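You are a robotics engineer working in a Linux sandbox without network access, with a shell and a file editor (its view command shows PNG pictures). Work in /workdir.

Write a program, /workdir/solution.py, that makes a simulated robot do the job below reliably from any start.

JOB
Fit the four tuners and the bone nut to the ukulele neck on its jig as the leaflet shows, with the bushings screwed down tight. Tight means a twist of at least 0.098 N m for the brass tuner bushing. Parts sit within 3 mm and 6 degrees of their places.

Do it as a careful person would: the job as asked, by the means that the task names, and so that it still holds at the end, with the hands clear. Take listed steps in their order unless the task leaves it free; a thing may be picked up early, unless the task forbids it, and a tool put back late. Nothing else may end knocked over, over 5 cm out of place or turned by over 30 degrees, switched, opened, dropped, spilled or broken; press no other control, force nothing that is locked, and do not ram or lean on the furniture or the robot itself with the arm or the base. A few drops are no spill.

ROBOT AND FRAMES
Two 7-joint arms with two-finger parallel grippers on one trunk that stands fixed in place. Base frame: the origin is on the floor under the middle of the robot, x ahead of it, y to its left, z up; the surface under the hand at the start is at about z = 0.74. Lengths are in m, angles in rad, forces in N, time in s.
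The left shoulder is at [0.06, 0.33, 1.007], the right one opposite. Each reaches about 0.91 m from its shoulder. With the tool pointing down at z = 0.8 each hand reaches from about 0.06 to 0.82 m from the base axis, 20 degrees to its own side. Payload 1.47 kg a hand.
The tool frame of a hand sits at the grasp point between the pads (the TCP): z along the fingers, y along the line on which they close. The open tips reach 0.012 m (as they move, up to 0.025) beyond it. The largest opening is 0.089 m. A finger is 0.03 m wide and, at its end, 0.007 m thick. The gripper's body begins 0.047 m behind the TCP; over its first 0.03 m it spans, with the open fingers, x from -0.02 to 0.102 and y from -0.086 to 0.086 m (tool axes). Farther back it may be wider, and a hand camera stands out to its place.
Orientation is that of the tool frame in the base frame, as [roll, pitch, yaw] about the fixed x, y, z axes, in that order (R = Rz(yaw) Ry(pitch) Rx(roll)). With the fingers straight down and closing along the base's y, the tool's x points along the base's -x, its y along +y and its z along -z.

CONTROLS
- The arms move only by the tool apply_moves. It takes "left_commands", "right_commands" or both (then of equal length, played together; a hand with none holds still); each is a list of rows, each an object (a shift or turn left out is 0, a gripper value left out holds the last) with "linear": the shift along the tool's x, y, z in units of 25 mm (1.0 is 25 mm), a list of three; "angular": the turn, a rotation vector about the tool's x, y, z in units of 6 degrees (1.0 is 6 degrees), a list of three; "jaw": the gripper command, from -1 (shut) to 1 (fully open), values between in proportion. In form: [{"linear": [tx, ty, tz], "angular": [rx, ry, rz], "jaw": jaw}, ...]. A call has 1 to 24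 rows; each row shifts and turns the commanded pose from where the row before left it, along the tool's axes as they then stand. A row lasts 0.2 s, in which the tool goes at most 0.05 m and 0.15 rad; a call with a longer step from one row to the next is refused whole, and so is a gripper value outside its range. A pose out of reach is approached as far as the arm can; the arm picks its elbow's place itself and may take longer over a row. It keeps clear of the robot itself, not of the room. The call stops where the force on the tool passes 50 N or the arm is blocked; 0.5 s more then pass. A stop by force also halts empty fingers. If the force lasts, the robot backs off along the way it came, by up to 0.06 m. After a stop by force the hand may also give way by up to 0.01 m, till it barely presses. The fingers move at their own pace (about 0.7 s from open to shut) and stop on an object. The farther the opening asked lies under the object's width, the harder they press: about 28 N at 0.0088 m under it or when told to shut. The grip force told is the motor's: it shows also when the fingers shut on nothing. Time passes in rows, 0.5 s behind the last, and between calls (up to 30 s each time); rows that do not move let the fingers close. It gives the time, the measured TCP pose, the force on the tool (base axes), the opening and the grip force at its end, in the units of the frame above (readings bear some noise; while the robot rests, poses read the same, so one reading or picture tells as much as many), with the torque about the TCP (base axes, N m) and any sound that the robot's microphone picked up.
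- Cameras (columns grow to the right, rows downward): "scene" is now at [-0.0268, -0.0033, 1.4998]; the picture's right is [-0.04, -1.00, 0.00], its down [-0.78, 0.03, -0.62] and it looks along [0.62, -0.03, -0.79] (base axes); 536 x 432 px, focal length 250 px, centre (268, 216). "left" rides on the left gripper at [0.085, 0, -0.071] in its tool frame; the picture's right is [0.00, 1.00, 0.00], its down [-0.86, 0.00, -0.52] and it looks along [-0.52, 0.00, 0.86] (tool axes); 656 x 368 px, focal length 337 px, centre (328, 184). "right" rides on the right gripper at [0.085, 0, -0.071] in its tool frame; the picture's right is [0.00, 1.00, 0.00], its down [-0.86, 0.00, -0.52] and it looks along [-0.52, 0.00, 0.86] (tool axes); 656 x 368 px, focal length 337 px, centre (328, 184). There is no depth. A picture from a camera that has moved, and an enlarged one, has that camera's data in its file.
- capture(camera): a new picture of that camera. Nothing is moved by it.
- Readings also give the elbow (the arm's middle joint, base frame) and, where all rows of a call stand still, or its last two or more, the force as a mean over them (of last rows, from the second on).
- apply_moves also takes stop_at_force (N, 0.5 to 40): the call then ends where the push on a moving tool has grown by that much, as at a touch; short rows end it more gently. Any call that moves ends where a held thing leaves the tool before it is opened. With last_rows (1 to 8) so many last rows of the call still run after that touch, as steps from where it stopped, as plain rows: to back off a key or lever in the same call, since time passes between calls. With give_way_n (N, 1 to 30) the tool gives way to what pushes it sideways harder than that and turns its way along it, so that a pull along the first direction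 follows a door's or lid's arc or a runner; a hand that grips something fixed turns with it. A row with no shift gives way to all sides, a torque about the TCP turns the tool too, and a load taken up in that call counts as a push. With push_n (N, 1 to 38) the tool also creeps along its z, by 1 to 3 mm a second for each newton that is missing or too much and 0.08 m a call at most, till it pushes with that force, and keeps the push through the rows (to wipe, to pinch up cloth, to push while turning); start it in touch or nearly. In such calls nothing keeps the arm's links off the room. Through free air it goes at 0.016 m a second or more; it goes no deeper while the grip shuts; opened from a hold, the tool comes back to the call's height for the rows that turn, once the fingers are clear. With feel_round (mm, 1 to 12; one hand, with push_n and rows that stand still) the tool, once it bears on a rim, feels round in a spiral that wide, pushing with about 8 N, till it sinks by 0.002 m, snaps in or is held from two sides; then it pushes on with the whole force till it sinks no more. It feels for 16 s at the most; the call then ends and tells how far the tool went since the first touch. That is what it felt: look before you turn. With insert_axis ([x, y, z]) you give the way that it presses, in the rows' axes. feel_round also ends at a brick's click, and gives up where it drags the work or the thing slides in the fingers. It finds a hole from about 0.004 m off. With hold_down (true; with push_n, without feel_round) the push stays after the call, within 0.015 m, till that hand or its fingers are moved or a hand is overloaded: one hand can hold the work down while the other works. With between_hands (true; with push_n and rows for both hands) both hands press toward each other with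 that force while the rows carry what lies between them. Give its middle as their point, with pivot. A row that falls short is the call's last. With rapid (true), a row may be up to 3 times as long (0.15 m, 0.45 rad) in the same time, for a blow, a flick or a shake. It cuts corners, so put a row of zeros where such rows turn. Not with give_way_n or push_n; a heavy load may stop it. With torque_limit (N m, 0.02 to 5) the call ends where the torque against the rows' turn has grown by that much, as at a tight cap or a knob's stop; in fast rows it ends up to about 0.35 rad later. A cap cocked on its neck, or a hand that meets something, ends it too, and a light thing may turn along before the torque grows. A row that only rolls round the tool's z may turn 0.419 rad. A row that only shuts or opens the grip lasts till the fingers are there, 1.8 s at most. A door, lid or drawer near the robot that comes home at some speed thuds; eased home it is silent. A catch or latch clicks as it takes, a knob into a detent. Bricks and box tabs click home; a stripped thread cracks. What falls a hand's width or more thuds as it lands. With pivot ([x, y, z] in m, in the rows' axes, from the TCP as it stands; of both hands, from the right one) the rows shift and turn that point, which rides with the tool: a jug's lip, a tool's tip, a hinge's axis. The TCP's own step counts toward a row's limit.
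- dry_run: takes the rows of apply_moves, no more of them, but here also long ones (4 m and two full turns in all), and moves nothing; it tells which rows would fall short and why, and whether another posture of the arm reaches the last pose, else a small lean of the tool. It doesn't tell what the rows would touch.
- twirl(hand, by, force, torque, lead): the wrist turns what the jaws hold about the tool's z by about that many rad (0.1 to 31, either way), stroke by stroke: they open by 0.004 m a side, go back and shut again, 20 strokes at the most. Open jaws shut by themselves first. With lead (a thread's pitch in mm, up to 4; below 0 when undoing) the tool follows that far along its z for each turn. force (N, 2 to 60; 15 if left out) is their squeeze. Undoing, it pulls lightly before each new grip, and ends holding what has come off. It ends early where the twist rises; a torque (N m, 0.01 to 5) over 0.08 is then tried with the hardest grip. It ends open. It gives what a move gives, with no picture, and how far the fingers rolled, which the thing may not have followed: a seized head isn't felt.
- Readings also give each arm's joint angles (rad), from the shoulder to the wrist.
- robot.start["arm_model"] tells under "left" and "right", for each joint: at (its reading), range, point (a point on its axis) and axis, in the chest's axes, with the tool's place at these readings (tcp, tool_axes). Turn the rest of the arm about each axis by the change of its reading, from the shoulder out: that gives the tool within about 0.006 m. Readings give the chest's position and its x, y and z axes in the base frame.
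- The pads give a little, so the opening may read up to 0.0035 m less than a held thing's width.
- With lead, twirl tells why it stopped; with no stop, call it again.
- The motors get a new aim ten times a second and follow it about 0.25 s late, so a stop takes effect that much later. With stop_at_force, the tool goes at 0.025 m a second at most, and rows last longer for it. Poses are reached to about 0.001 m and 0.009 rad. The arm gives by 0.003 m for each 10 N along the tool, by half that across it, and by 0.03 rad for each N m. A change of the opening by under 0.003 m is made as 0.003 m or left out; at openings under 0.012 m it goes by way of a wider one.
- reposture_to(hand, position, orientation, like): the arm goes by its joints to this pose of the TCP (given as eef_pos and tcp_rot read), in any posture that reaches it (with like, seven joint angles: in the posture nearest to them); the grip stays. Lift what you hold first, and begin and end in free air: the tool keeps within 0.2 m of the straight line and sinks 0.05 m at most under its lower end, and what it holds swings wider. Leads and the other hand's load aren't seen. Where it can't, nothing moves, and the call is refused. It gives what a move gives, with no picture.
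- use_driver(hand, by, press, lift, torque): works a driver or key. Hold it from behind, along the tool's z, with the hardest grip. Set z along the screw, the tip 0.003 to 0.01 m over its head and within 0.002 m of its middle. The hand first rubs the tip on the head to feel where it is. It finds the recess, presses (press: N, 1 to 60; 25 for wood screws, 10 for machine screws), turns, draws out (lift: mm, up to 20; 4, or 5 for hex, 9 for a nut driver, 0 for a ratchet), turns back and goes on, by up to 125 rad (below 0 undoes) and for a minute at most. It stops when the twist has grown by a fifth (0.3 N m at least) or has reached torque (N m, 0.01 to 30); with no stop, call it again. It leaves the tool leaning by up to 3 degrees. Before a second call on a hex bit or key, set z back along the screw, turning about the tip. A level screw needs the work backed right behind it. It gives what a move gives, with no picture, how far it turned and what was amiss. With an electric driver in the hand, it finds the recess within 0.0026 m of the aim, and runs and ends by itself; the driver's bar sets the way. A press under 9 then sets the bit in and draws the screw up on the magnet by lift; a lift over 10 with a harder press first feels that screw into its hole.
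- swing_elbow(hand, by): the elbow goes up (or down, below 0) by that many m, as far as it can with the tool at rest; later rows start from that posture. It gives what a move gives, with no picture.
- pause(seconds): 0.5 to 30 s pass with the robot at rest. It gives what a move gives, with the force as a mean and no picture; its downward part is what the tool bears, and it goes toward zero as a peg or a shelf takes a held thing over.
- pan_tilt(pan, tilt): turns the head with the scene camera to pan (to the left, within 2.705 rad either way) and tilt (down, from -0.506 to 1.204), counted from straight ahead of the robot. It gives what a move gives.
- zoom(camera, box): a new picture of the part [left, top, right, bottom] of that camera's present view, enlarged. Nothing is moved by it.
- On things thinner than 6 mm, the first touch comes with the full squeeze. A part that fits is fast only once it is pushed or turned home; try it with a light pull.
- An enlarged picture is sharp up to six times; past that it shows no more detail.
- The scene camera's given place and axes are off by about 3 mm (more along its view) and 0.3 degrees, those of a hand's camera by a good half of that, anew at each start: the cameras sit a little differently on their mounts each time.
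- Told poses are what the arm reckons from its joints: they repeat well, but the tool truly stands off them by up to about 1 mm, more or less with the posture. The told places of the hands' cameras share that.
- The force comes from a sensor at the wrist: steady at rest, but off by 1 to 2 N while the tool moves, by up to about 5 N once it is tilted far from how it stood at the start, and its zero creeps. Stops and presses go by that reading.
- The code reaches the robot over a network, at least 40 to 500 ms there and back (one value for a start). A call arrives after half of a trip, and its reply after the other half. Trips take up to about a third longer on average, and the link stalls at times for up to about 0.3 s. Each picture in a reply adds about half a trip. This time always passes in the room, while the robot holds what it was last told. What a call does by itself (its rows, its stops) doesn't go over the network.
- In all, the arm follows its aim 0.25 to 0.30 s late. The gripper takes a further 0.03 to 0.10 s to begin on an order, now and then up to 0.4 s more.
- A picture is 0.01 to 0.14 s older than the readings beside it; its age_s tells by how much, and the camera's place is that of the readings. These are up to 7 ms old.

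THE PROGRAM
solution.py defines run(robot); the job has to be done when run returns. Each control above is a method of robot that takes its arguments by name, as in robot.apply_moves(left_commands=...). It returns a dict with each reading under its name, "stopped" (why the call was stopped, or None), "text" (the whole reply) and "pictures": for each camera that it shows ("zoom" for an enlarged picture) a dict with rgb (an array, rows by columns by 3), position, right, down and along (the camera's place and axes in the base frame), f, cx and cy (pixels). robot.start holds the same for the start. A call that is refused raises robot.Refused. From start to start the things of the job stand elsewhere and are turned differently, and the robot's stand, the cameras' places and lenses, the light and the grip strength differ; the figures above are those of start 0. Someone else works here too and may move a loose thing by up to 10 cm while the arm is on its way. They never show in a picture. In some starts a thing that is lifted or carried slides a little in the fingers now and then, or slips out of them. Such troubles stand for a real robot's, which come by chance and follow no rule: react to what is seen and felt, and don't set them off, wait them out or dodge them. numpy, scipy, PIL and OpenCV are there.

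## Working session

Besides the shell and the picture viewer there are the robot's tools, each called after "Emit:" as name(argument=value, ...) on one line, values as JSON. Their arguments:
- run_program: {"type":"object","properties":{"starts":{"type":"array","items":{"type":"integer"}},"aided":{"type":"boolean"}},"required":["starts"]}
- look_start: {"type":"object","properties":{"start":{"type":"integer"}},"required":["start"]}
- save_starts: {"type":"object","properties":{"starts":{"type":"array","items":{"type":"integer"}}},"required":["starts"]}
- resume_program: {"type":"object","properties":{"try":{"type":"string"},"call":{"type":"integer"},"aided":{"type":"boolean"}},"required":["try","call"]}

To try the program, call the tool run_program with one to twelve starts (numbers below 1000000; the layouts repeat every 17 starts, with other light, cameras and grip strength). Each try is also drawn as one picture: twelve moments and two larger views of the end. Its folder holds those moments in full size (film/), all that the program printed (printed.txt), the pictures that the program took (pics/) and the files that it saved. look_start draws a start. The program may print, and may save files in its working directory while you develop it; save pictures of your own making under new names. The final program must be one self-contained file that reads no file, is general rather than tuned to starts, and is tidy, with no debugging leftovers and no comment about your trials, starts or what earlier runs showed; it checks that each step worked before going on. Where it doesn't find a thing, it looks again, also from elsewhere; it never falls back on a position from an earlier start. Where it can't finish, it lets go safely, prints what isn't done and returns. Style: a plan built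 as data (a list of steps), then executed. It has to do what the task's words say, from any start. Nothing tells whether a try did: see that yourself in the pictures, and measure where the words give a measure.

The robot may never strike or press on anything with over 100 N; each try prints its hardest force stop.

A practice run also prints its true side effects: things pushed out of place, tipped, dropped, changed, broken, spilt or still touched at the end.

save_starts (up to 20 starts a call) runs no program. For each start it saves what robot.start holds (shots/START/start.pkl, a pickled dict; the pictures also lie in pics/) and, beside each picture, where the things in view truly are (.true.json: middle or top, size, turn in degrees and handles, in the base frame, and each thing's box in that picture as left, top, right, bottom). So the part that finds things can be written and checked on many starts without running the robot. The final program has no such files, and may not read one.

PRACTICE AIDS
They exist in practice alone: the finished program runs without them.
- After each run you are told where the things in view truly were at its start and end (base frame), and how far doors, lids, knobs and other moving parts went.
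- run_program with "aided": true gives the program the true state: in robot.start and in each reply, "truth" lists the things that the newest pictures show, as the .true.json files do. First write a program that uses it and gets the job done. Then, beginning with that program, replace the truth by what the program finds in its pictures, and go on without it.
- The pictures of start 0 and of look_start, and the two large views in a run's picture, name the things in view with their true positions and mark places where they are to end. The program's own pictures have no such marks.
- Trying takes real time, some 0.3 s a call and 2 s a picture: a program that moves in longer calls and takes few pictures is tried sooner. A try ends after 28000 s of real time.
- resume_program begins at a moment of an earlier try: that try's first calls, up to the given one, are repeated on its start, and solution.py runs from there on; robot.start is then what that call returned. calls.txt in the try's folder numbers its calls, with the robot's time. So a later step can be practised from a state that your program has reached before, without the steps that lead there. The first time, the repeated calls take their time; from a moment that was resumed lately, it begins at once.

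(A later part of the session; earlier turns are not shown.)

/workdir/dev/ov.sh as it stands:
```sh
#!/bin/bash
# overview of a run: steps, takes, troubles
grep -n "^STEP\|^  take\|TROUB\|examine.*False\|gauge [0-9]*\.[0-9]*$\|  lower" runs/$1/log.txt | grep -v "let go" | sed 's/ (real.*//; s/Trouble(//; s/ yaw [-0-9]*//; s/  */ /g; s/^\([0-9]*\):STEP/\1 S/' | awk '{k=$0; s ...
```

Emit:
run_program(starts=[116,117,118,119,120,121,122,123,124,125,126,127])

```text
start 116: the program ran to its end; ended at 2133 s after 832 calls; force stops 0; side effects: none; picture: runs/024_start116/film.png
truly, at the start (base frame, m): ukulele tuner middle [0.558, 0.024, 0.778], turned -180.0 degrees; ukulele tuner middle [0.579, -0.113, 0.778], turned 137.0 degrees; ukulele tuner middle [0.425, -0.11, 0.76], turned 125.0 degrees; ukulele tuner middle [0.58, -0.235, 0.778], turned -6.0 degrees; ukulele neck middle [0.495, -0.037, 0.777], turned -90.0 degrees; white bone nut middle [0.681, -0.236, 0.763], turned 170.0 degrees; brass tuner bushing middle [0.652, 0.085, 0.764], turned -42.0 degrees; brass tuner bushing middle [0.629, -0.04, 0.764], turned 123.0 degrees; brass tuner bushing middle [0.697, -0.107, 0.746], turned -136.0 degrees; brass tuner bushing middle [0.631, 0.012, 0.764], turned 38.0 degrees; polishing cloth middle [0.544, 0.28, 0.76], its own corners [[0.553, 0.24, 0.741], [0.618, 0.3, 0.741], [0.565, 0.221, 0.765], [0.422, 0.314, 0.741]], 22% lying open; brass baseplate middle [0.5, -0.352, 0.747], turned -90.0 degrees; tuner jig board middle [0.575, -0.038, 0.755], turned -90.0 degrees; wound coil middle [0.585, -0.342, 0.746], turned -90.0 degrees; wound coil middle [0.643, -0.342, 0.746], turned -90.0 degrees; wax tin middle [0.74, 0.243, 0.76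], turned -90.0 degrees
truly, at the end (base frame, m): ukulele tuner middle [0.646, 0.12, 0.778], turned -92.0 degrees; ukulele tuner middle [0.646, 0.074, 0.778], turned -92.0 degrees; ukulele tuner middle [0.584, 0.075, 0.778], turned 87.0 degrees; ukulele tuner middle [0.584, 0.121, 0.778], turned 87.0 degrees; ukulele neck middle [0.615, -0.037, 0.78], turned -90.0 degrees; white bone nut middle [0.615, 0.032, 0.788], turned 90.0 degrees; brass tuner bushing middle [0.598, 0.121, 0.785], turned 119.0 degrees; brass tuner bushing middle [0.632, 0.075, 0.785], turned -87.0 degrees; brass tuner bushing middle [0.632, 0.121, 0.785], turned 86.0 degrees; brass tuner bushing middle [0.598, 0.075, 0.785], turned -99.0 degrees; brass baseplate middle [0.5, -0.352, 0.747], turned -90.0 degrees; black tone knob middle [0.538, 0.522, 0.756], turned -90.0 degrees; polishing cloth middle [0.544, 0.28, 0.76], its own corners [[0.553, 0.24, 0.741], [0.618, 0.3, 0.741], [0.565, 0.221, 0.765], [0.422, 0.314, 0.741]], 22% lying open; wound coil middle [0.585, -0.342, 0.746], turned -90.0 degrees; knurled cap nut middle [0.6, 0.52, 0.754], turned -90.0 degrees; wound coil middle [0.643, -0.342, 0.746], turned -90.0 degrees
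Done: tuners, neck, bushings and nut are fitted.

start 117: the program ran to its end; ended at 1941 s after 816 calls; force stops 0; side effects: none; picture: runs/024_start117/film.png
truly, at the start (base frame, m): ukulele tuner middle [0.558, 0.024, 0.778], turned -180.0 degrees; ukulele tuner middle [0.426, -0.136, 0.76], turned 174.0 degrees; ukulele tuner middle [0.558, -0.126, 0.778], turned -180.0 degrees; ukulele tuner middle [0.64, -0.237, 0.778], turned 100.0 degrees; ukulele neck middle [0.495, -0.037, 0.777], turned -90.0 degrees; white bone nut middle [0.685, -0.062, 0.763], turned -48.0 degrees; brass tuner bushing middle [0.634, -0.132, 0.764], turned -76.0 degrees; brass tuner bushing middle [0.621, -0.032, 0.764], turned 36.0 degrees; brass tuner bushing middle [0.676, 0.06, 0.764], turned -105.0 degrees; brass tuner bushing middle [0.563, 0.089, 0.764], turned -66.0 degrees; wound coil middle [0.585, -0.342, 0.746], turned -90.0 degrees; brass baseplate middle [0.5, -0.352, 0.747], turned -90.0 degrees; wound coil middle [0.643, -0.342, 0.746], turned -90.0 degrees; cream pickup cover middle [0.72, -0.347, 0.752], turned -90.0 degrees; polishing cloth middle [0.544, 0.28, 0.76], its own corners [[0.553, 0.24, 0.741], [0.618, 0.3, 0.741], [0.565, 0.221, 0.765], [0.422, 0.314, 0.741]], 22% lying open; tuner jig board middle [0.575, -0.038, 0.755], turned -90.0 degrees
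truly, at the end (base frame, m): ukulele tuner middle [0.646, 0.12, 0.778], turned -92.0 degrees; ukulele tuner middle [0.584, 0.075, 0.778], turned 87.0 degrees; ukulele tuner middle [0.646, 0.074, 0.778], turned -92.0 degrees; ukulele tuner middle [0.584, 0.121, 0.778], turned 87.0 degrees; ukulele neck middle [0.615, -0.037, 0.78], turned -90.0 degrees; white bone nut middle [0.615, 0.032, 0.788], turned 90.0 degrees; brass tuner bushing middle [0.598, 0.074, 0.785], turned -35.0 degrees; brass tuner bushing middle [0.633, 0.074, 0.785], turned -109.0 degrees; brass tuner bushing middle [0.633, 0.12, 0.785], turned 79.0 degrees; brass tuner bushing middle [0.598, 0.121, 0.785], turned 139.0 degrees; brass baseplate middle [0.5, -0.352, 0.747], turned -90.0 degrees; black tone knob middle [0.538, 0.522, 0.756], turned -90.0 degrees; polishing cloth middle [0.544, 0.28, 0.76], its own corners [[0.553, 0.24, 0.741], [0.618, 0.3, 0.741], [0.565, 0.221, 0.765], [0.422, 0.314, 0.741]], 22% lying open; wound coil middle [0.585, -0.342, 0.746], turned -90.0 degrees; knurled cap nut middle [0.6, 0.52, 0.754], turned -90.0 degrees; wound coil middle [0.643, -0.342, 0.746], turned -90.0 degrees
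Done: tuners, neck, bushings and nut are fitted.

start 118: the program ran to its end; ended at 2093 s after 848 calls; force stops 0; side effects: none; picture: runs/024_start118/film.png
truly, at the start (base frame, m): ukulele tuner middle [0.559, 0.073, 0.778], turned -15.0 degrees; ukulele tuner middle [0.558, -0.001, 0.778], turned -180.0 degrees; ukulele tuner middle [0.397, -0.016, 0.76], turned 61.0 degrees; ukulele tuner middle [0.622, -0.046, 0.778], turned -12.0 degrees; ukulele neck middle [0.495, 0.013, 0.777], turned -90.0 degrees; white bone nut middle [0.701, -0.217, 0.745], turned 48.0 degrees; brass tuner bushing middle [0.705, -0.061, 0.746], turned -61.0 degrees; brass tuner bushing middle [0.675, 0.115, 0.764], turned -70.0 degrees; brass tuner bushing middle [0.654, -0.098, 0.764], turned -75.0 degrees; brass tuner bushing middle [0.639, 0.05, 0.764], turned 91.0 degrees; polishing cloth middle [0.544, 0.33, 0.76], its own corners [[0.553, 0.29, 0.741], [0.618, 0.35, 0.741], [0.565, 0.271, 0.765], [0.422, 0.364, 0.741]], 22% lying open; tuner jig board middle [0.575, 0.012, 0.755], turned -90.0 degrees; brass baseplate middle [0.5, -0.302, 0.747], turned -90.0 degrees; wound coil middle [0.585, -0.292, 0.746], turned -90.0 degrees; wound coil middle [0.643, -0.292, 0.746], turned -90.0 degrees; wax tin middle [0.74, 0.293, 0.76], turned -90.0 degrees
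truly, at the end (base frame, m): ukulele tuner middle [0.584, 0.125, 0.778], turned 87.0 degrees; ukulele tuner middle [0.646, 0.124, 0.778], turned -91.0 degrees; ukulele tuner middle [0.584, 0.171, 0.778], turned 87.0 degrees; ukulele tuner middle [0.646, 0.17, 0.778], turned -92.0 degrees; ukulele neck middle [0.615, 0.013, 0.78], turned -90.0 degrees; white bone nut middle [0.615, 0.081, 0.788], turned -90.0 degrees; brass tuner bushing middle [0.597, 0.171, 0.785], turned 59.0 degrees; brass tuner bushing middle [0.632, 0.17, 0.785], turned -139.0 degrees; brass tuner bushing middle [0.597, 0.125, 0.785], turned 134.0 degrees; brass tuner bushing middle [0.632, 0.124, 0.785], turned -93.0 degrees; brass baseplate middle [0.5, -0.302, 0.747], turned -90.0 degrees; polishing cloth middle [0.544, 0.33, 0.76], its own corners [[0.553, 0.29, 0.741], [0.618, 0.35, 0.741], [0.565, 0.271, 0.765], [0.422, 0.364, 0.741]], 22% lying open; black tone knob middle [0.538, 0.572, 0.756], turned -90.0 degrees; wound coil middle [0.585, -0.292, 0.746], turned -90.0 degrees; ceramic bar magnet middle [0.6, -0.627, 0.744], turned -90.0 degrees; wound coil middle [0.643, -0.292, 0.746], turned -90.0 degrees
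put bushing 4 on its post: the bushing does not lie as was thought
Done: tuners, neck, bushings and nut are fitted.

start 119: the program ran to its end; ended at 2165 s after 915 calls; force stops 0; side effects: none; picture: runs/024_start119/film.png
truly, at the start (base frame, m): ukulele tuner middle [0.436, 0.072, 0.76], turned 18.0 degrees; ukulele tuner middle [0.587, 0.069, 0.778], turned 81.0 degrees; ukulele tuner middle [0.558, -0.076, 0.778], turned -180.0 degrees; ukulele tuner middle [0.722, -0.051, 0.75], turned -62.0 degrees; ukulele neck middle [0.495, 0.013, 0.777], turned -90.0 degrees; white bone nut middle [0.701, -0.213, 0.745], turned 14.0 degrees; brass tuner bushing middle [0.592, 0.165, 0.764], turned -118.0 degrees; brass tuner bushing middle [0.614, 0.028, 0.764], turned 83.0 degrees; brass tuner bushing middle [0.674, 0.093, 0.764], turned -149.0 degrees; brass tuner bushing middle [0.594, -0.12, 0.764], turned 82.0 degrees; polishing cloth middle [0.544, 0.33, 0.76], its own corners [[0.553, 0.29, 0.741], [0.618, 0.35, 0.741], [0.565, 0.271, 0.765], [0.422, 0.364, 0.741]], 22% lying open; brass baseplate middle [0.5, -0.302, 0.747], turned -90.0 degrees; tuner jig board middle [0.575, 0.012, 0.755], turned -90.0 degrees; wound coil middle [0.585, -0.292, 0.746], turned -90.0 degrees; wax tin middle [0.74, 0.293, 0.76], turned -90.0 degrees; white spray cap middle [0.74, 0.378, 0.759], turned -90.0 degrees
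truly, at the end (base frame, m): ukulele tuner middle [0.646, 0.124, 0.778], turned -92.0 degrees; ukulele tuner middle [0.584, 0.125, 0.778], turned 88.0 degrees; ukulele tuner middle [0.646, 0.17, 0.778], turned -92.0 degrees; ukulele tuner middle [0.584, 0.172, 0.778], turned 86.0 degrees; ukulele neck middle [0.615, 0.013, 0.78], turned -90.0 degrees; white bone nut middle [0.615, 0.082, 0.788], turned -90.0 degrees; brass tuner bushing middle [0.598, 0.171, 0.785], turned 113.0 degrees; brass tuner bushing middle [0.632, 0.125, 0.785], turned -92.0 degrees; brass tuner bushing middle [0.597, 0.125, 0.785], turned 90.0 degrees; brass tuner bushing middle [0.633, 0.171, 0.785], turned -176.0 degrees; brass baseplate middle [0.5, -0.302, 0.747], turned -90.0 degrees; polishing cloth middle [0.544, 0.33, 0.76], its own corners [[0.553, 0.29, 0.741], [0.618, 0.35, 0.741], [0.565, 0.271, 0.765], [0.422, 0.364, 0.741]], 22% lying open; black tone knob middle [0.538, 0.572, 0.756], turned -90.0 degrees; wound coil middle [0.585, -0.292, 0.746], turned -90.0 degrees; knurled cap nut middle [0.6, 0.57, 0.754], turned -90.0 degrees; ceramic bar magnet middle [0.6, -0.627, 0.744], turned -90.0 degrees
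stand tuner 1 in its pocket: the tuner slipped in the fingers
have the hands empty: the tuner has fallen
Done: tuners, neck, bushings and nut are fitted.

start 120: the program ran to its end; ended at 2080 s after 843 calls; force stops 0; side effects: none; picture: runs/024_start120/film.png
truly, at the start (base frame, m): ukulele tuner middle [0.422, 0.075, 0.76], turned -123.0 degrees; ukulele tuner middle [0.558, 0.099, 0.778], turned -180.0 degrees; ukulele tuner middle [0.42, 0.016, 0.76], turned 165.0 degrees; ukulele tuner middle [0.684, 0.047, 0.778], turned -150.0 degrees; ukulele neck middle [0.495, 0.113, 0.777], turned -90.0 degrees; white bone nut middle [0.566, -0.11, 0.745], turned 100.0 degrees; brass tuner bushing middle [0.656, -0.115, 0.746], turned -29.0 degrees; brass tuner bushing middle [0.703, -0.034, 0.746], turned -109.0 degrees; brass tuner bushing middle [0.602, 0.04, 0.764], turned -88.0 degrees; brass tuner bushing middle [0.602, 0.118, 0.764], turned -9.0 degrees; brass baseplate middle [0.5, -0.202, 0.747], turned -90.0 degrees; wound coil middle [0.585, -0.192, 0.746], turned -90.0 degrees; tuner jig board middle [0.575, 0.112, 0.755], turned -90.0 degrees; wound coil middle [0.643, -0.192, 0.746], turned -90.0 degrees; polishing cloth middle [0.544, 0.43, 0.76], its own corners [[0.553, 0.39, 0.741], [0.618, 0.45, 0.741], [0.565, 0.371, 0.765], [0.422, 0.464, 0.741]], 22% lying open; cream pickup cover middle [0.72, -0.197, 0.752], turned -90.0 degrees
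truly, at the end (base frame, m): ukulele tuner middle [0.584, 0.224, 0.778], turned 89.0 degrees; ukulele tuner middle [0.646, 0.224, 0.778], turned -92.0 degrees; ukulele tuner middle [0.584, 0.271, 0.778], turned 87.0 degrees; ukulele tuner middle [0.646, 0.27, 0.778], turned -92.0 degrees; ukulele neck middle [0.615, 0.113, 0.78], turned -90.0 degrees; white bone nut middle [0.615, 0.182, 0.788], turned 90.0 degrees; brass tuner bushing middle [0.597, 0.27, 0.785], turned -1.0 degrees; brass tuner bushing middle [0.632, 0.27, 0.785], turned 48.0 degrees; brass tuner bushing middle [0.632, 0.224, 0.785], turned -47.0 degrees; brass tuner bushing middle [0.597, 0.224, 0.785], turned 176.0 degrees; polishing cloth middle [0.544, 0.43, 0.76], its own corners [[0.553, 0.39, 0.741], [0.618, 0.45, 0.741], [0.565, 0.371, 0.765], [0.422, 0.464, 0.741]], 22% lying open; brass baseplate middle [0.5, -0.202, 0.747], turned -90.0 degrees; ceramic bar magnet middle [0.6, -0.527, 0.744], turned -90.0 degrees; black tone knob middle [0.538, 0.672, 0.756], turned -90.0 degrees; maple spacer middle [0.65, -0.527, 0.744], turned -90.0 degrees; wound coil middle [0.585, -0.192, 0.746], turned -90.0 degrees
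put bushing 4 on its post: the bushing does not lie as was thought
Done: tuners, neck, bushings and nut are fitted.

start 121: the program ran to its end; ended at 2383 s after 868 calls; force stops 0; side effects: none; picture: runs/024_start121/film.png
truly, at the start (base frame, m): ukulele tuner middle [0.558, 0.074, 0.778], turned -180.0 degrees; ukulele tuner middle [0.403, 0.004, 0.76], turned 76.0 degrees; ukulele tuner middle [0.573, -0.086, 0.778], turned -145.0 degrees; ukulele tuner middle [0.606, 0.077, 0.778], turned -16.0 degrees; ukulele neck middle [0.495, 0.013, 0.777], turned -90.0 degrees; white bone nut middle [0.698, 0.073, 0.745], turned -166.0 degrees; brass tuner bushing middle [0.63, -0.108, 0.764], turned 28.0 degrees; brass tuner bushing middle [0.61, -0.03, 0.764], turned 58.0 degrees; brass tuner bushing middle [0.673, -0.123, 0.764], turned -7.0 degrees; brass tuner bushing middle [0.596, -0.179, 0.764], turned 105.0 degrees; brass baseplate middle [0.5, -0.302, 0.747], turned -90.0 degrees; wound coil middle [0.585, -0.292, 0.746], turned -90.0 degrees; wound coil middle [0.643, -0.292, 0.746], turned -90.0 degrees; polishing cloth middle [0.544, 0.33, 0.76], its own corners [[0.553, 0.29, 0.741], [0.618, 0.35, 0.741], [0.565, 0.271, 0.765], [0.422, 0.364, 0.741]], 22% lying open; cream pickup cover middle [0.72, -0.297, 0.752], turned -90.0 degrees; tuner jig board middle [0.575, 0.012, 0.755], turned -90.0 degrees
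truly, at the end (base frame, m): ukulele tuner middle [0.583, 0.172, 0.778], turned 87.0 degrees; ukulele tuner middle [0.584, 0.125, 0.778], turned 88.0 degrees; ukulele tuner middle [0.645, 0.17, 0.778], turned -93.0 degrees; ukulele tuner middle [0.646, 0.124, 0.778], turned -93.0 degrees; ukulele neck middle [0.615, 0.014, 0.78], turned -90.0 degrees; white bone nut middle [0.615, 0.083, 0.788], turned -89.0 degrees; brass tuner bushing middle [0.597, 0.125, 0.785], turned -94.0 degrees; brass tuner bushing middle [0.597, 0.171, 0.785], turned -121.0 degrees; brass tuner bushing middle [0.632, 0.171, 0.785], turned 126.0 degrees; brass tuner bushing middle [0.632, 0.125, 0.785], turned -70.0 degrees; brass baseplate middle [0.5, -0.302, 0.747], turned -90.0 degrees; polishing cloth middle [0.544, 0.33, 0.76], its own corners [[0.553, 0.29, 0.741], [0.618, 0.35, 0.741], [0.565, 0.271, 0.765], [0.422, 0.364, 0.741]], 22% lying open; black tone knob middle [0.538, 0.572, 0.756], turned -90.0 degrees; wound coil middle [0.585, -0.292, 0.746], turned -90.0 degrees; knurled cap nut middle [0.6, 0.57, 0.754], turned -90.0 degrees; ceramic bar magnet middle [0.6, -0.627, 0.744], turned -90.0 degrees
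clear the neck's place on the jig: the tuner slipped in the fingers
have the hands empty: the tuner has fallen
Done: tuners, neck, bushings and nut are fitted.

start 122: the program ran to its end; ended at 2149 s after 874 calls; force stops 0; side effects: none; picture: runs/024_start122/film.png
truly, at the start (base frame, m): ukulele tuner middle [0.558, 0.024, 0.778], turned -180.0 degrees; ukulele tuner middle [0.584, -0.076, 0.778], turned 175.0 degrees; ukulele tuner middle [0.408, -0.072, 0.76], turned -131.0 degrees; ukulele tuner middle [0.713, -0.11, 0.76], turned -127.0 degrees; ukulele neck middle [0.495, -0.037, 0.777], turned -90.0 degrees; white bone nut middle [0.626, -0.023, 0.763], turned -107.0 degrees; brass tuner bushing middle [0.697, -0.175, 0.746], turned -120.0 degrees; brass tuner bushing middle [0.618, -0.072, 0.764], turned 143.0 degrees; brass tuner bushing middle [0.633, -0.222, 0.764], turned 46.0 degrees; brass tuner bushing middle [0.679, -0.028, 0.764], turned 24.0 degrees; brass baseplate middle [0.5, -0.352, 0.747], turned -90.0 degrees; polishing cloth middle [0.544, 0.28, 0.76], its own corners [[0.553, 0.24, 0.741], [0.618, 0.3, 0.741], [0.565, 0.221, 0.765], [0.422, 0.314, 0.741]], 22% lying open; wound coil middle [0.585, -0.342, 0.746], turned -90.0 degrees; tuner jig board middle [0.575, -0.038, 0.755], turned -90.0 degrees; wound coil middle [0.643, -0.342, 0.746], turned -90.0 degrees
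truly, at the end (base frame, m): ukulele tuner middle [0.584, 0.075, 0.778], turned 87.0 degrees; ukulele tuner middle [0.646, 0.074, 0.778], turned -92.0 degrees; ukulele tuner middle [0.584, 0.121, 0.778], turned 87.0 degrees; ukulele tuner middle [0.646, 0.12, 0.778], turned -91.0 degrees; ukulele neck middle [0.616, -0.038, 0.78], turned -90.0 degrees; white bone nut middle [0.616, 0.031, 0.788], turned 91.0 degrees; brass tuner bushing middle [0.598, 0.074, 0.785], turned 117.0 degrees; brass tuner bushing middle [0.633, 0.12, 0.785], turned -50.0 degrees; brass tuner bushing middle [0.598, 0.12, 0.785], turned -18.0 degrees; brass tuner bushing middle [0.633, 0.074, 0.785], turned -175.0 degrees; brass baseplate middle [0.5, -0.352, 0.747], turned -90.0 degrees; black tone knob middle [0.538, 0.522, 0.756], turned -90.0 degrees; polishing cloth middle [0.544, 0.28, 0.76], its own corners [[0.553, 0.24, 0.741], [0.618, 0.3, 0.741], [0.565, 0.221, 0.765], [0.422, 0.314, 0.741]], 22% lying open; wound coil middle [0.585, -0.342, 0.746], turned -90.0 degrees; knurled cap nut middle [0.6, 0.52, 0.754], turned -90.0 degrees; wound coil middle [0.643, -0.342, 0.746], turned -90.0 degrees
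Done: tuners, neck, bushings and nut are fitted.

start 123: the program ran to its end; ended at 2437 s after 979 calls; force stops 0; side effects: none; picture: runs/024_start123/film.png
truly, at the start (base frame, m): ukulele tuner middle [0.658, 0.074, 0.778], turned -180.0 degrees; ukulele tuner middle [0.658, -0.001, 0.778], turned -180.0 degrees; ukulele tuner middle [0.507, 0.009, 0.76], turned 122.0 degrees; ukulele tuner middle [0.721, 0.04, 0.778], turned -89.0 degrees; ukulele neck middle [0.595, 0.013, 0.777], turned -90.0 degrees; white bone nut middle [0.701, 0.001, 0.763], turned -60.0 degrees; brass tuner bushing middle [0.701, -0.106, 0.764], turned 103.0 degrees; brass tuner bushing middle [0.728, -0.051, 0.764], turned -174.0 degrees; brass tuner bushing middle [0.616, -0.211, 0.747], turned -54.0 degrees; brass baseplate middle [0.6, -0.302, 0.747], turned -90.0 degrees; tuner jig board middle [0.675, 0.012, 0.755], turned -90.0 degrees; polishing cloth middle [0.644, 0.33, 0.76], its own corners [[0.653, 0.29, 0.741], [0.718, 0.35, 0.741], [0.665, 0.271, 0.765], [0.522, 0.364, 0.741]], 22% lying open; wound coil middle [0.685, -0.292, 0.746], turned -90.0 degrees; wound coil middle [0.743, -0.292, 0.746], turned -90.0 degrees
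truly, at the end (base frame, m): ukulele tuner middle [0.684, 0.171, 0.778], turned 87.0 degrees; ukulele tuner middle [0.746, 0.17, 0.778], turned -93.0 degrees; ukulele tuner middle [0.684, 0.125, 0.778], turned 87.0 degrees; ukulele tuner middle [0.746, 0.124, 0.778], turned -93.0 degrees; ukulele neck middle [0.715, 0.013, 0.78], turned -90.0 degrees; white bone nut middle [0.716, 0.082, 0.788], turned -90.0 degrees; brass tuner bushing middle [0.733, 0.124, 0.785], turned -94.0 degrees; brass tuner bushing middle [0.733, 0.17, 0.785], turned -42.0 degrees; brass tuner bushing middle [0.698, 0.124, 0.785], turned -133.0 degrees; brass tuner bushing middle [0.698, 0.17, 0.785], turned 54.0 degrees; brass baseplate middle [0.6, -0.302, 0.747], turned -90.0 degrees; polishing cloth middle [0.644, 0.33, 0.76], its own corners [[0.653, 0.29, 0.741], [0.718, 0.35, 0.741], [0.665, 0.271, 0.765], [0.522, 0.364, 0.741]], 22% lying open; black tone knob middle [0.638, 0.572, 0.756], turned -90.0 degrees
put bushing 3 on its post: the bushing does not lie as was thought
Done: tuners, neck, bushings and nut are fitted.

start 124: the program ran to its end; ended at 3024 s after 1113 calls; force stops 0; side effects: none; picture: runs/024_start124/film.png
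truly, at the start (base frame, m): ukulele tuner middle [0.632, 0.076, 0.778], turned 139.0 degrees; ukulele tuner middle [0.465, -0.041, 0.76], turned -141.0 degrees; ukulele tuner middle [0.609, -0.06, 0.778], turned -136.0 degrees; ukulele tuner middle [0.672, -0.022, 0.778], turned -150.0 degrees; ukulele neck middle [0.545, 0.013, 0.777], turned -90.0 degrees; white bone nut middle [0.707, -0.205, 0.758], turned -168.0 degrees; brass tuner bushing middle [0.651, 0.165, 0.764], turned 13.0 degrees; brass tuner bushing middle [0.699, -0.07, 0.764], turned 28.0 degrees; brass tuner bushing middle [0.722, -0.142, 0.764], turned 163.0 degrees; brass tuner bushing middle [0.638, -0.205, 0.747], turned -178.0 degrees; polishing cloth middle [0.594, 0.33, 0.76], its own corners [[0.603, 0.29, 0.741], [0.668, 0.35, 0.741], [0.615, 0.271, 0.765], [0.472, 0.364, 0.741]], 22% lying open; tuner jig board middle [0.625, 0.012, 0.755], turned -90.0 degrees; brass baseplate middle [0.55, -0.302, 0.747], turned -90.0 degrees; wound coil middle [0.635, -0.292, 0.746], turned -90.0 degrees; wound coil middle [0.693, -0.292, 0.746], turned -90.0 degrees
truly, at the end (base frame, m): ukulele tuner middle [0.634, 0.125, 0.778], turned 87.0 degrees; ukulele tuner middle [0.634, 0.171, 0.778], turned 87.0 degrees; ukulele tuner middle [0.696, 0.17, 0.778], turned -92.0 degrees; ukulele tuner middle [0.695, 0.123, 0.778], turned -93.0 degrees; ukulele neck middle [0.665, 0.013, 0.78], turned -90.0 degrees; white bone nut middle [0.665, 0.082, 0.788], turned -90.0 degrees; brass tuner bushing middle [0.682, 0.124, 0.785], turned -83.0 degrees; brass tuner bushing middle [0.647, 0.124, 0.785], turned 131.0 degrees; brass tuner bushing middle [0.682, 0.17, 0.785], turned -153.0 degrees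; brass tuner bushing middle [0.647, 0.17, 0.785], turned 85.0 degrees; brass baseplate middle [0.55, -0.302, 0.747], turned -90.0 degrees; polishing cloth middle [0.594, 0.33, 0.76], its own corners [[0.603, 0.29, 0.741], [0.668, 0.35, 0.741], [0.615, 0.271, 0.765], [0.472, 0.364, 0.741]], 22% lying open; black tone knob middle [0.588, 0.572, 0.756], turned -90.0 degrees; wound coil middle [0.635, -0.292, 0.746], turned -90.0 degrees; knurled cap nut middle [0.65, 0.57, 0.754], turned -90.0 degrees
put bushing 2 on its post: the bushing slipped in the fingers
have the hands empty: the bushing has fallen
put bushing 2 on its post: the bushing slipped in the fingers
have the hands empty: the bushing has fallen
put bushing 4 on its post: the bushing slipped in the fingers
have the hands empty: the bushing has fallen
Done: tuners, neck, bushings and nut are fitted.

start 125: the program ran to its end; ended at 2510 s after 1030 calls; force stops 0; side effects: none; picture: runs/024_start125/film.png
truly, at the start (base frame, m): ukulele tuner middle [0.614, -0.001, 0.778], turned -115.0 degrees; ukulele tuner middle [0.458, -0.141, 0.76], turned -5.0 degrees; ukulele tuner middle [0.63, -0.118, 0.778], turned 4.0 degrees; ukulele tuner middle [0.755, -0.288, 0.76], turned -4.0 degrees; ukulele neck middle [0.545, -0.087, 0.777], turned -90.0 degrees; white bone nut middle [0.662, -0.292, 0.763], turned 76.0 degrees; brass tuner bushing middle [0.67, -0.139, 0.764], turned 129.0 degrees; brass tuner bushing middle [0.627, 0.052, 0.764], turned -170.0 degrees; brass tuner bushing middle [0.73, -0.034, 0.764], turned 48.0 degrees; brass tuner bushing middle [0.672, -0.184, 0.764], turned 25.0 degrees; polishing cloth middle [0.594, 0.23, 0.76], its own corners [[0.603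, 0.19, 0.741], [0.668, 0.25, 0.741], [0.615, 0.171, 0.765], [0.472, 0.264, 0.741]], 22% lying open; tuner jig board middle [0.625, -0.088, 0.755], turned -90.0 degrees
truly, at the end (base frame, m): ukulele tuner middle [0.696, 0.07, 0.778], turned -92.0 degrees; ukulele tuner middle [0.634, 0.025, 0.778], turned 87.0 degrees; ukulele tuner middle [0.696, 0.024, 0.778], turned -92.0 degrees; ukulele tuner middle [0.634, 0.072, 0.778], turned 87.0 degrees; ukulele neck middle [0.665, -0.086, 0.78], turned -90.0 degrees; white bone nut middle [0.665, -0.018, 0.788], turned -90.0 degrees; brass tuner bushing middle [0.683, 0.025, 0.785], turned 132.0 degrees; brass tuner bushing middle [0.683, 0.071, 0.785], turned 42.0 degrees; brass tuner bushing middle [0.648, 0.071, 0.785], turned -54.0 degrees; brass tuner bushing middle [0.648, 0.025, 0.785], turned -101.0 degrees; brass baseplate middle [0.55, -0.402, 0.747], turned -90.0 degrees; black tone knob middle [0.588, 0.472, 0.756], turned -90.0 degrees; wound coil middle [0.635, -0.392, 0.746], turned -90.0 degrees; knurled cap nut middle [0.65, 0.47, 0.754], turned -90.0 degrees; polishing cloth middle [0.594, 0.23, 0.76], its own corners [[0.603, 0.19, 0.741], [0.668, 0.25, 0.741], [0.615, 0.171, 0.765], [0.472, 0.264, 0.741]], 22% lying open
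put bushing 1 on its post: the bushing was not gripped as meant
Done: tuners, neck, bushings and nut are fitted.

start 126: the program ran to its end; ended at 2433 s after 1057 calls; force stops 0; side effects: none; picture: runs/024_start126/film.png
truly, at the start (base frame, m): ukulele tuner middle [0.401, -0.067, 0.76], turned 16.0 degrees; ukulele tuner middle [0.4, -0.144, 0.76], turned 144.0 degrees; ukulele tuner middle [0.558, -0.176, 0.778], turned -180.0 degrees; ukulele tuner middle [0.557, -0.345, 0.762], turned -5.0 degrees; ukulele neck middle [0.495, -0.087, 0.777], turned -90.0 degrees; white bone nut middle [0.647, -0.313, 0.755], turned -165.0 degrees; brass tuner bushing middle [0.602, -0.077, 0.764], turned 148.0 degrees; brass tuner bushing middle [0.563, -0.24, 0.764], turned 7.0 degrees; brass tuner bushing middle [0.613, -0.018, 0.764], turned -45.0 degrees; brass tuner bushing middle [0.636, -0.271, 0.764], turned 1.0 degrees; polishing cloth middle [0.544, 0.23, 0.76], its own corners [[0.553, 0.19, 0.741], [0.618, 0.25, 0.741], [0.565, 0.171, 0.765], [0.422, 0.264, 0.741]], 22% lying open; brass baseplate middle [0.5, -0.402, 0.747], turned -90.0 degrees; tuner jig board middle [0.575, -0.088, 0.755], turned -90.0 degrees; wound coil middle [0.585, -0.392, 0.746], turned -90.0 degrees; wax tin middle [0.74, 0.193, 0.76], turned -90.0 degrees; white spray cap middle [0.74, 0.278, 0.759], turned -90.0 degrees
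truly, at the end (base frame, m): ukulele tuner middle [0.646, 0.07, 0.778], turned -92.0 degrees; ukulele tuner middle [0.585, 0.025, 0.778], turned 87.0 degrees; ukulele tuner middle [0.647, 0.024, 0.778], turned -92.0 degrees; ukulele tuner middle [0.584, 0.071, 0.778], turned 87.0 degrees; ukulele neck middle [0.617, -0.088, 0.78], turned -90.0 degrees; white bone nut middle [0.617, -0.019, 0.788], turned 90.0 degrees; brass tuner bushing middle [0.633, 0.024, 0.785], turned -19.0 degrees; brass tuner bushing middle [0.598, 0.024, 0.785], turned -118.0 degrees; brass tuner bushing middle [0.633, 0.07, 0.785], turned 119.0 degrees; brass tuner bushing middle [0.598, 0.07, 0.785], turned -157.0 degrees; brass baseplate middle [0.5, -0.402, 0.747], turned -90.0 degrees; black tone knob middle [0.538, 0.472, 0.756], turned -90.0 degrees; wound coil middle [0.585, -0.392, 0.746], turned -90.0 degrees; knurled cap nut middle [0.6, 0.47, 0.754], turned -90.0 degrees; polishing cloth middle [0.544, 0.23, 0.76], its own corners [[0.553, 0.19, 0.741], [0.618, 0.25, 0.741], [0.565, 0.171, 0.765], [0.422, 0.264, 0.741]], 22% lying open; wound coil middle [0.643, -0.392, 0.746], turned -90.0 degrees
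stand tuner 4 in its pocket: the tuner could not be reached by the fingers
stand tuner 4 in its pocket: the tuner slipped in the fingers
lay the neck over the posts: the neck sits askew in the fingers
lay the neck over the posts: the neck slipped in the fingers
have the hands empty: the neck has fallen
lay the neck over the posts: no loose neck was found
stand the nut in its slot: the nut does not lie as was thought
Done: tuners, neck, bushings and nut are fitted.

start 127: the program ran to its end; ended at 1933 s after 773 calls; force stops 0; side effects: none; picture: runs/024_start127/film.png
truly, at the start (base frame, m): ukulele tuner middle [0.558, 0.074, 0.778], turned -180.0 degrees; ukulele tuner middle [0.391, 0.001, 0.76], turned 141.0 degrees; ukulele tuner middle [0.585, -0.012, 0.778], turned -95.0 degrees; ukulele tuner middle [0.622, -0.1, 0.778], turned -138.0 degrees; ukulele neck middle [0.495, 0.013, 0.777], turned -90.0 degrees; white bone nut middle [0.68, -0.193, 0.763], turned -177.0 degrees; brass tuner bushing middle [0.572, 0.172, 0.764], turned -60.0 degrees; brass tuner bushing middle [0.707, -0.061, 0.746], turned -143.0 degrees; brass tuner bushing middle [0.678, 0.036, 0.764], turned 126.0 degrees; brass tuner bushing middle [0.632, 0.062, 0.764], turned -46.0 degrees; polishing cloth middle [0.544, 0.33, 0.76], its own corners [[0.553, 0.29, 0.741], [0.618, 0.35, 0.741], [0.565, 0.271, 0.765], [0.422, 0.364, 0.741]], 22% lying open; tuner jig board middle [0.575, 0.012, 0.755], turned -90.0 degrees; brass baseplate middle [0.5, -0.302, 0.747], turned -90.0 degrees; wound coil middle [0.585, -0.292, 0.746], turned -90.0 degrees; wax tin middle [0.74, 0.293, 0.76], turned -90.0 degrees
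truly, at the end (base frame, m): ukulele tuner middle [0.646, 0.171, 0.778], turned -91.0 degrees; ukulele tuner middle [0.584, 0.171, 0.778], turned 87.0 degrees; ukulele tuner middle [0.646, 0.124, 0.778], turned -92.0 degrees; ukulele tuner middle [0.584, 0.125, 0.778], turned 88.0 degrees; ukulele neck middle [0.616, 0.014, 0.78], turned -90.0 degrees; white bone nut middle [0.616, 0.082, 0.788], turned -90.0 degrees; brass tuner bushing middle [0.597, 0.171, 0.785], turned -126.0 degrees; brass tuner bushing middle [0.632, 0.171, 0.785], turned 25.0 degrees; brass tuner bushing middle [0.633, 0.125, 0.785], turned 9.0 degrees; brass tuner bushing middle [0.598, 0.125, 0.785], turned 119.0 degrees; brass baseplate middle [0.5, -0.302, 0.747], turned -90.0 degrees; polishing cloth middle [0.544, 0.33, 0.76], its own corners [[0.553, 0.29, 0.741], [0.618, 0.35, 0.741], [0.565, 0.271, 0.765], [0.422, 0.364, 0.741]], 22% lying open; black tone knob middle [0.538, 0.572, 0.756], turned -90.0 degrees; wound coil middle [0.585, -0.292, 0.746], turned -90.0 degrees; knurled cap nut middle [0.6, 0.57, 0.754], turned -90.0 degrees; ceramic bar magnet middle [0.6, -0.627, 0.744], turned -90.0 degrees
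Done: tuners, neck, bushings and nut are fitted.
```

```bash
cd /workdir; for s in 116 117 118 119 120 121 122 123 124 125 126 127; do f=runs/024_start$s/log.txt; echo "$s screw steps $(grep -c '^STEP screw' $f) torque stops $(grep 'twirl' $f | grep -c "w [0-9.]* F.*torque") gauges: $(grep '^  gauge' $f | awk '{printf "%s ", $2}') | nut: $(sed -n '/STEP stand the nut/,$p' $f | grep '^  lower' | awk '{printf "%s ", ($2=="rub"?"r"$3:$2)}') real $(grep STEP $f | tail -1 | sed 's/.*real //')"; done; grep -h "twirl" runs/024_start116/log.txt | head -8 | cut -c1-260; bash dev/ov.sh 024_start126 | sed -n '20,75p'
```

```text
116 screw steps 4 torque stops 8 gauges: 12.18 6.97 12.84 7.89 12.25 7.95 12.23 7.47  | nut: 4.0 r3.9 r3.9 r0.3  real 2673s, clock 2122.1)
117 screw steps 4 torque stops 8 gauges: 12.45 8.37 12.89 8.72 12.69 8.86 13.08 8.29  | nut: 4.3 r3.8 r3.9 r1.0  real 2757s, clock 1931.6)
118 screw steps 4 torque stops 8 gauges: 12.21 8.98 12.34 8.55 12.17 8.27 11.79 8.33  | nut: 0.6  real 2681s, clock 2086.1)
119 screw steps 4 torque stops 8 gauges: 12.97 8.99 12.64 8.45 13.10 8.48 12.53 8.74  | nut: 4.2 r0.6  real 2660s, clock 2158.6)
120 screw steps 4 torque stops 8 gauges: 11.81 8.17 12.20 8.56 12.27 7.75 12.64 8.62  | nut: 1.4  real 2723s, clock 2074.8)
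121 screw steps 4 torque stops 8 gauges: 12.64 8.42 12.45 8.49 12.28 8.37 12.84 8.16  | nut: 4.8 r0.8  real 2970s, clock 2376.6)
122 screw steps 4 torque stops 8 gauges: 12.73 9.40 12.74 8.75 12.62 8.97 13.17 8.33  | nut: 4.4 r0.6  real 2837s, clock 2143.4)
123 screw steps 4 torque stops 8 gauges: 12.32 8.07 12.60 8.51 12.54 8.34 11.42 8.50  | nut: 0.7  real 2901s, clock 2431.0)
124 screw steps 4 torque stops 8 gauges: 12.59 8.28 12.11 8.20 12.96 8.33 12.61 8.27  | nut: 7.1 4.2 r0.8  real 3382s, clock 3014.4)
125 screw steps 4 torque stops 8 gauges: 12.20 7.41 12.54 8.32 11.68 8.54 12.57 8.29  | nut: 0.6  real 3071s, clock 2502.8)
126 screw steps 4 torque stops 8 gauges: 12.51 8.47 13.11 8.34 13.07 8.43 12.93 8.99  | nut: 4.3 r3.8 r0.8  real 3124s, clock 2427.1)
127 screw steps 4 torque stops 8 gauges: 12.93 8.51 12.06 8.74 12.99 7.90 12.27 8.72  | nut: 0.7  real 2794s, clock 1926.6)
   !#447 l twirl {'by': 13.0, 'lead': 0.8, 'torque': 0.2} at [633.1  75.  811.9] yaw 155 lean 0 e [-0.9  0.  -1.9] w 19.1 F [-0.1 -0.1 -0.2] q[2.  1.  1.3] 
   !#453 l twirl {'by': 13.0, 'lead': 0.8, 'torque': 0.2} at [632.7  74.6 811.2] yaw 129 lean 0 e [ 1.4 -0.1 -1.3] w 19.1 F [-0.2 -0.1 -0.4] q[2.  1.  1.3] 
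   !#456 l twirl {'by': 8.0, 'lead': 0.8, 'torque': 0.2} at [632.3  75.1 809.3] yaw 31 lean 0 e [ 0.2 -0.1 -1.2] w 19.1 F [-0.2 -0.1 -0.2] q[2.2 0.9 1.2] 
   !#462 l twirl {'by': 8.0, 'lead': 0.1, 'torque': 0.2} at [631.9  75.8 810.3] yaw 125 lean 0 e [-0.8  0.   0.5] w 19.7 F [ 0.  -0.1 -0.4] q[2.  1.  1.3] it turns too hard, or the strokes slip, at about 0.15 N m
   !#468 l twirl {'by': 8.0, 'lead': 0.1, 'torque': 0.2} at [632.2  75.2 810. ] yaw 180 lean 0 e [0.3 0.  0.1] w 21.2 F [-0.1 -0.3 -0.2] q[1.9 1.1 1.3] the twist at the wrist rose to the torque asked for
   !#471 l twirl {'by': 8.0, 'lead': 0.1, 'torque': 0.2} at [632.2  75.2 809.9] yaw 178 lean 0 e [ 0.1 -0.   0.1] w 19.1 F [-0.1 -0.2 -0.3] q[1.9 1.1 1.3] the twist at the wrist rose to the torque asked for
   !#560 l twirl {'by': 13.0, 'lead': 0.8, 'torque': 0.2} at [632.4 121.4 812.3] yaw -25 lean 1 e [ 0.   2.  -2.4] w 19.1 F [-0.3 -0.4 -0.5] q[ 0.8 -0.6  1. ] 
   !#563 l twirl {'by': 13.0, 'lead': 0.8, 'torque': 0.2} at [632.2 120.3 812. ] yaw 130 lean 1 e [-0.4 -0.4 -0.8] w 19.1 F [-0.3 -0.2 -0.3] q[ 0.2 -0.2  0.9] 
425 S stand tuner 4 in its pocket
426: take tuner [ 559.1 -325.2 749. ] tilt 91 by right cost 31.3 w 21 o 29 lean 50 off -8 bite 7.8 then [-0.26 29.13]
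459: take tuner [399.9 -33.7 739.7] tilt 0 by right cost 8.1 w 20 o 28 lean 0 off 0 bite 1.8 then None
487: TROUBLE 'the tuner slipped in the fingers')
489 S have the hands empty
508 S stand tuner 4 in its pocket
509: take tuner [395.8 -40.8 739.7] tilt 0 by right cost 8.1 w 20 o 28 lean 0 off 0 bite 1.7 then None
536: lower 1.0 [0.3,-0.0,1.0,-2.9,-0.5,-0.4]
542 S lay the neck over the posts
553: take neck [494.6 47.5 768. ] tilt 0 by right cost 1.4 w 38.4 o 46 lean 0 off 0 bite 12.3 then None
572: TROUBLE 'the neck sits askew in the fingers')
574 S have the hands empty
590 S lay the neck over the posts
601: take neck [500.6 48.2 768. ] tilt 0 by right cost 1.4 w 38.4 o 46 lean 0 off -0 bite 12.2 then None
616: TROUBLE 'the neck slipped in the fingers')
618 S have the hands empty
619: TROUBLE 'the neck has fallen')
621 S find the jig and the parts
657: examine neck [503. 37. 778.] -> False [502.8 36.7 777.6] tilt 1
750 S lay the neck over the posts
751: TROUBLE 'no loose neck was found')
753 S find the jig and the parts
800 S lay the neck over the posts
811: take neck [502.4 48.5 768. ] tilt 0 by left cost 1.4 w 38.4 o 46 lean 0 off 0 bite 12.2 then None
834: lower -0.0 [0.3,-0.5,-0.0,0.1,-0.1,-0.0]
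850 S put bushing 1 on its post
851: take bushing [385.2 23.6 740. ] tilt 0 by left cost 8.0 w 12 o 20 lean 0 off -0 bite 2.5 then None
877: lower -0.0 [-0.1,-0.1,-0.0,0.4,1.3,0.2]
880 S screw bushing 1 tight
887: gauge 12.51
947: gauge 8.47
948 S put bushing 2 on its post
949: take bushing [340.4 -36.2 740. ] tilt 0 by left cost 8.0 w 12 o 20 lean 0 off 0 bite 2.5 then None
978: lower -0.0 [0.3,-0.3,-0.0,0.0,-0.0,0.1]
981 S screw bushing 2 tight
988: gauge 13.11
1038: gauge 8.34
1039 S put bushing 3 on its post
1040: take bushing [ 562.6 -239.6 758. ] tilt 0 by right cost 9.3 w 12 o 20 lean 0 off -8 bite 2.5 then None
1067: lower -0.3 [0.2,0.2,-0.3,1.7,0.5,-0.3]
1070 S screw bushing 3 tight
1077: gauge 13.07
1135: gauge 8.43
1136 S put bushing 4 on its post
1137: take bushing [340.2 -96.5 740. ] tilt 0 by right cost 8.0 w 12 o 20 lean 0 off -0 bite 2.5 then None
1165: lower -0.0 [-0.3,-0.4,-0.0,0.4,-0.4,-0.0]
1168 S screw bushing 4 tight
1175: gauge 12.93
1240: gauge 8.99
1241 S stand the nut in its slot
1242: take nut [ 646.4 -309.9 750.1] tilt 34 by right cost 6.8 w 6 o 14 lean 36 off -2 bite 5.5 then [ 0. 28.25]
1261: TROUBLE 'the nut does not lie as was thought')
1263 S stand the nut in its slot
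1264: take nut [ 645.3 -320.2 743.2] tilt 89 by right cost 41.1 w 10.8 o 19 lean 1 off 5 bite 1.8 then [ 0. 26.45]
1293: take nut [388.4 -42.7 743. ] tilt 90 by right cost 18.8 w 36 o 44 lean 0 off -10 bite 1.0 then [ 1.22 23.19]
1323: take nut [386.1 -33.9 740. ] tilt 0 by right cost 9.8 w 6 o 14 lean 0 off 0 bite 1.7 then None
```

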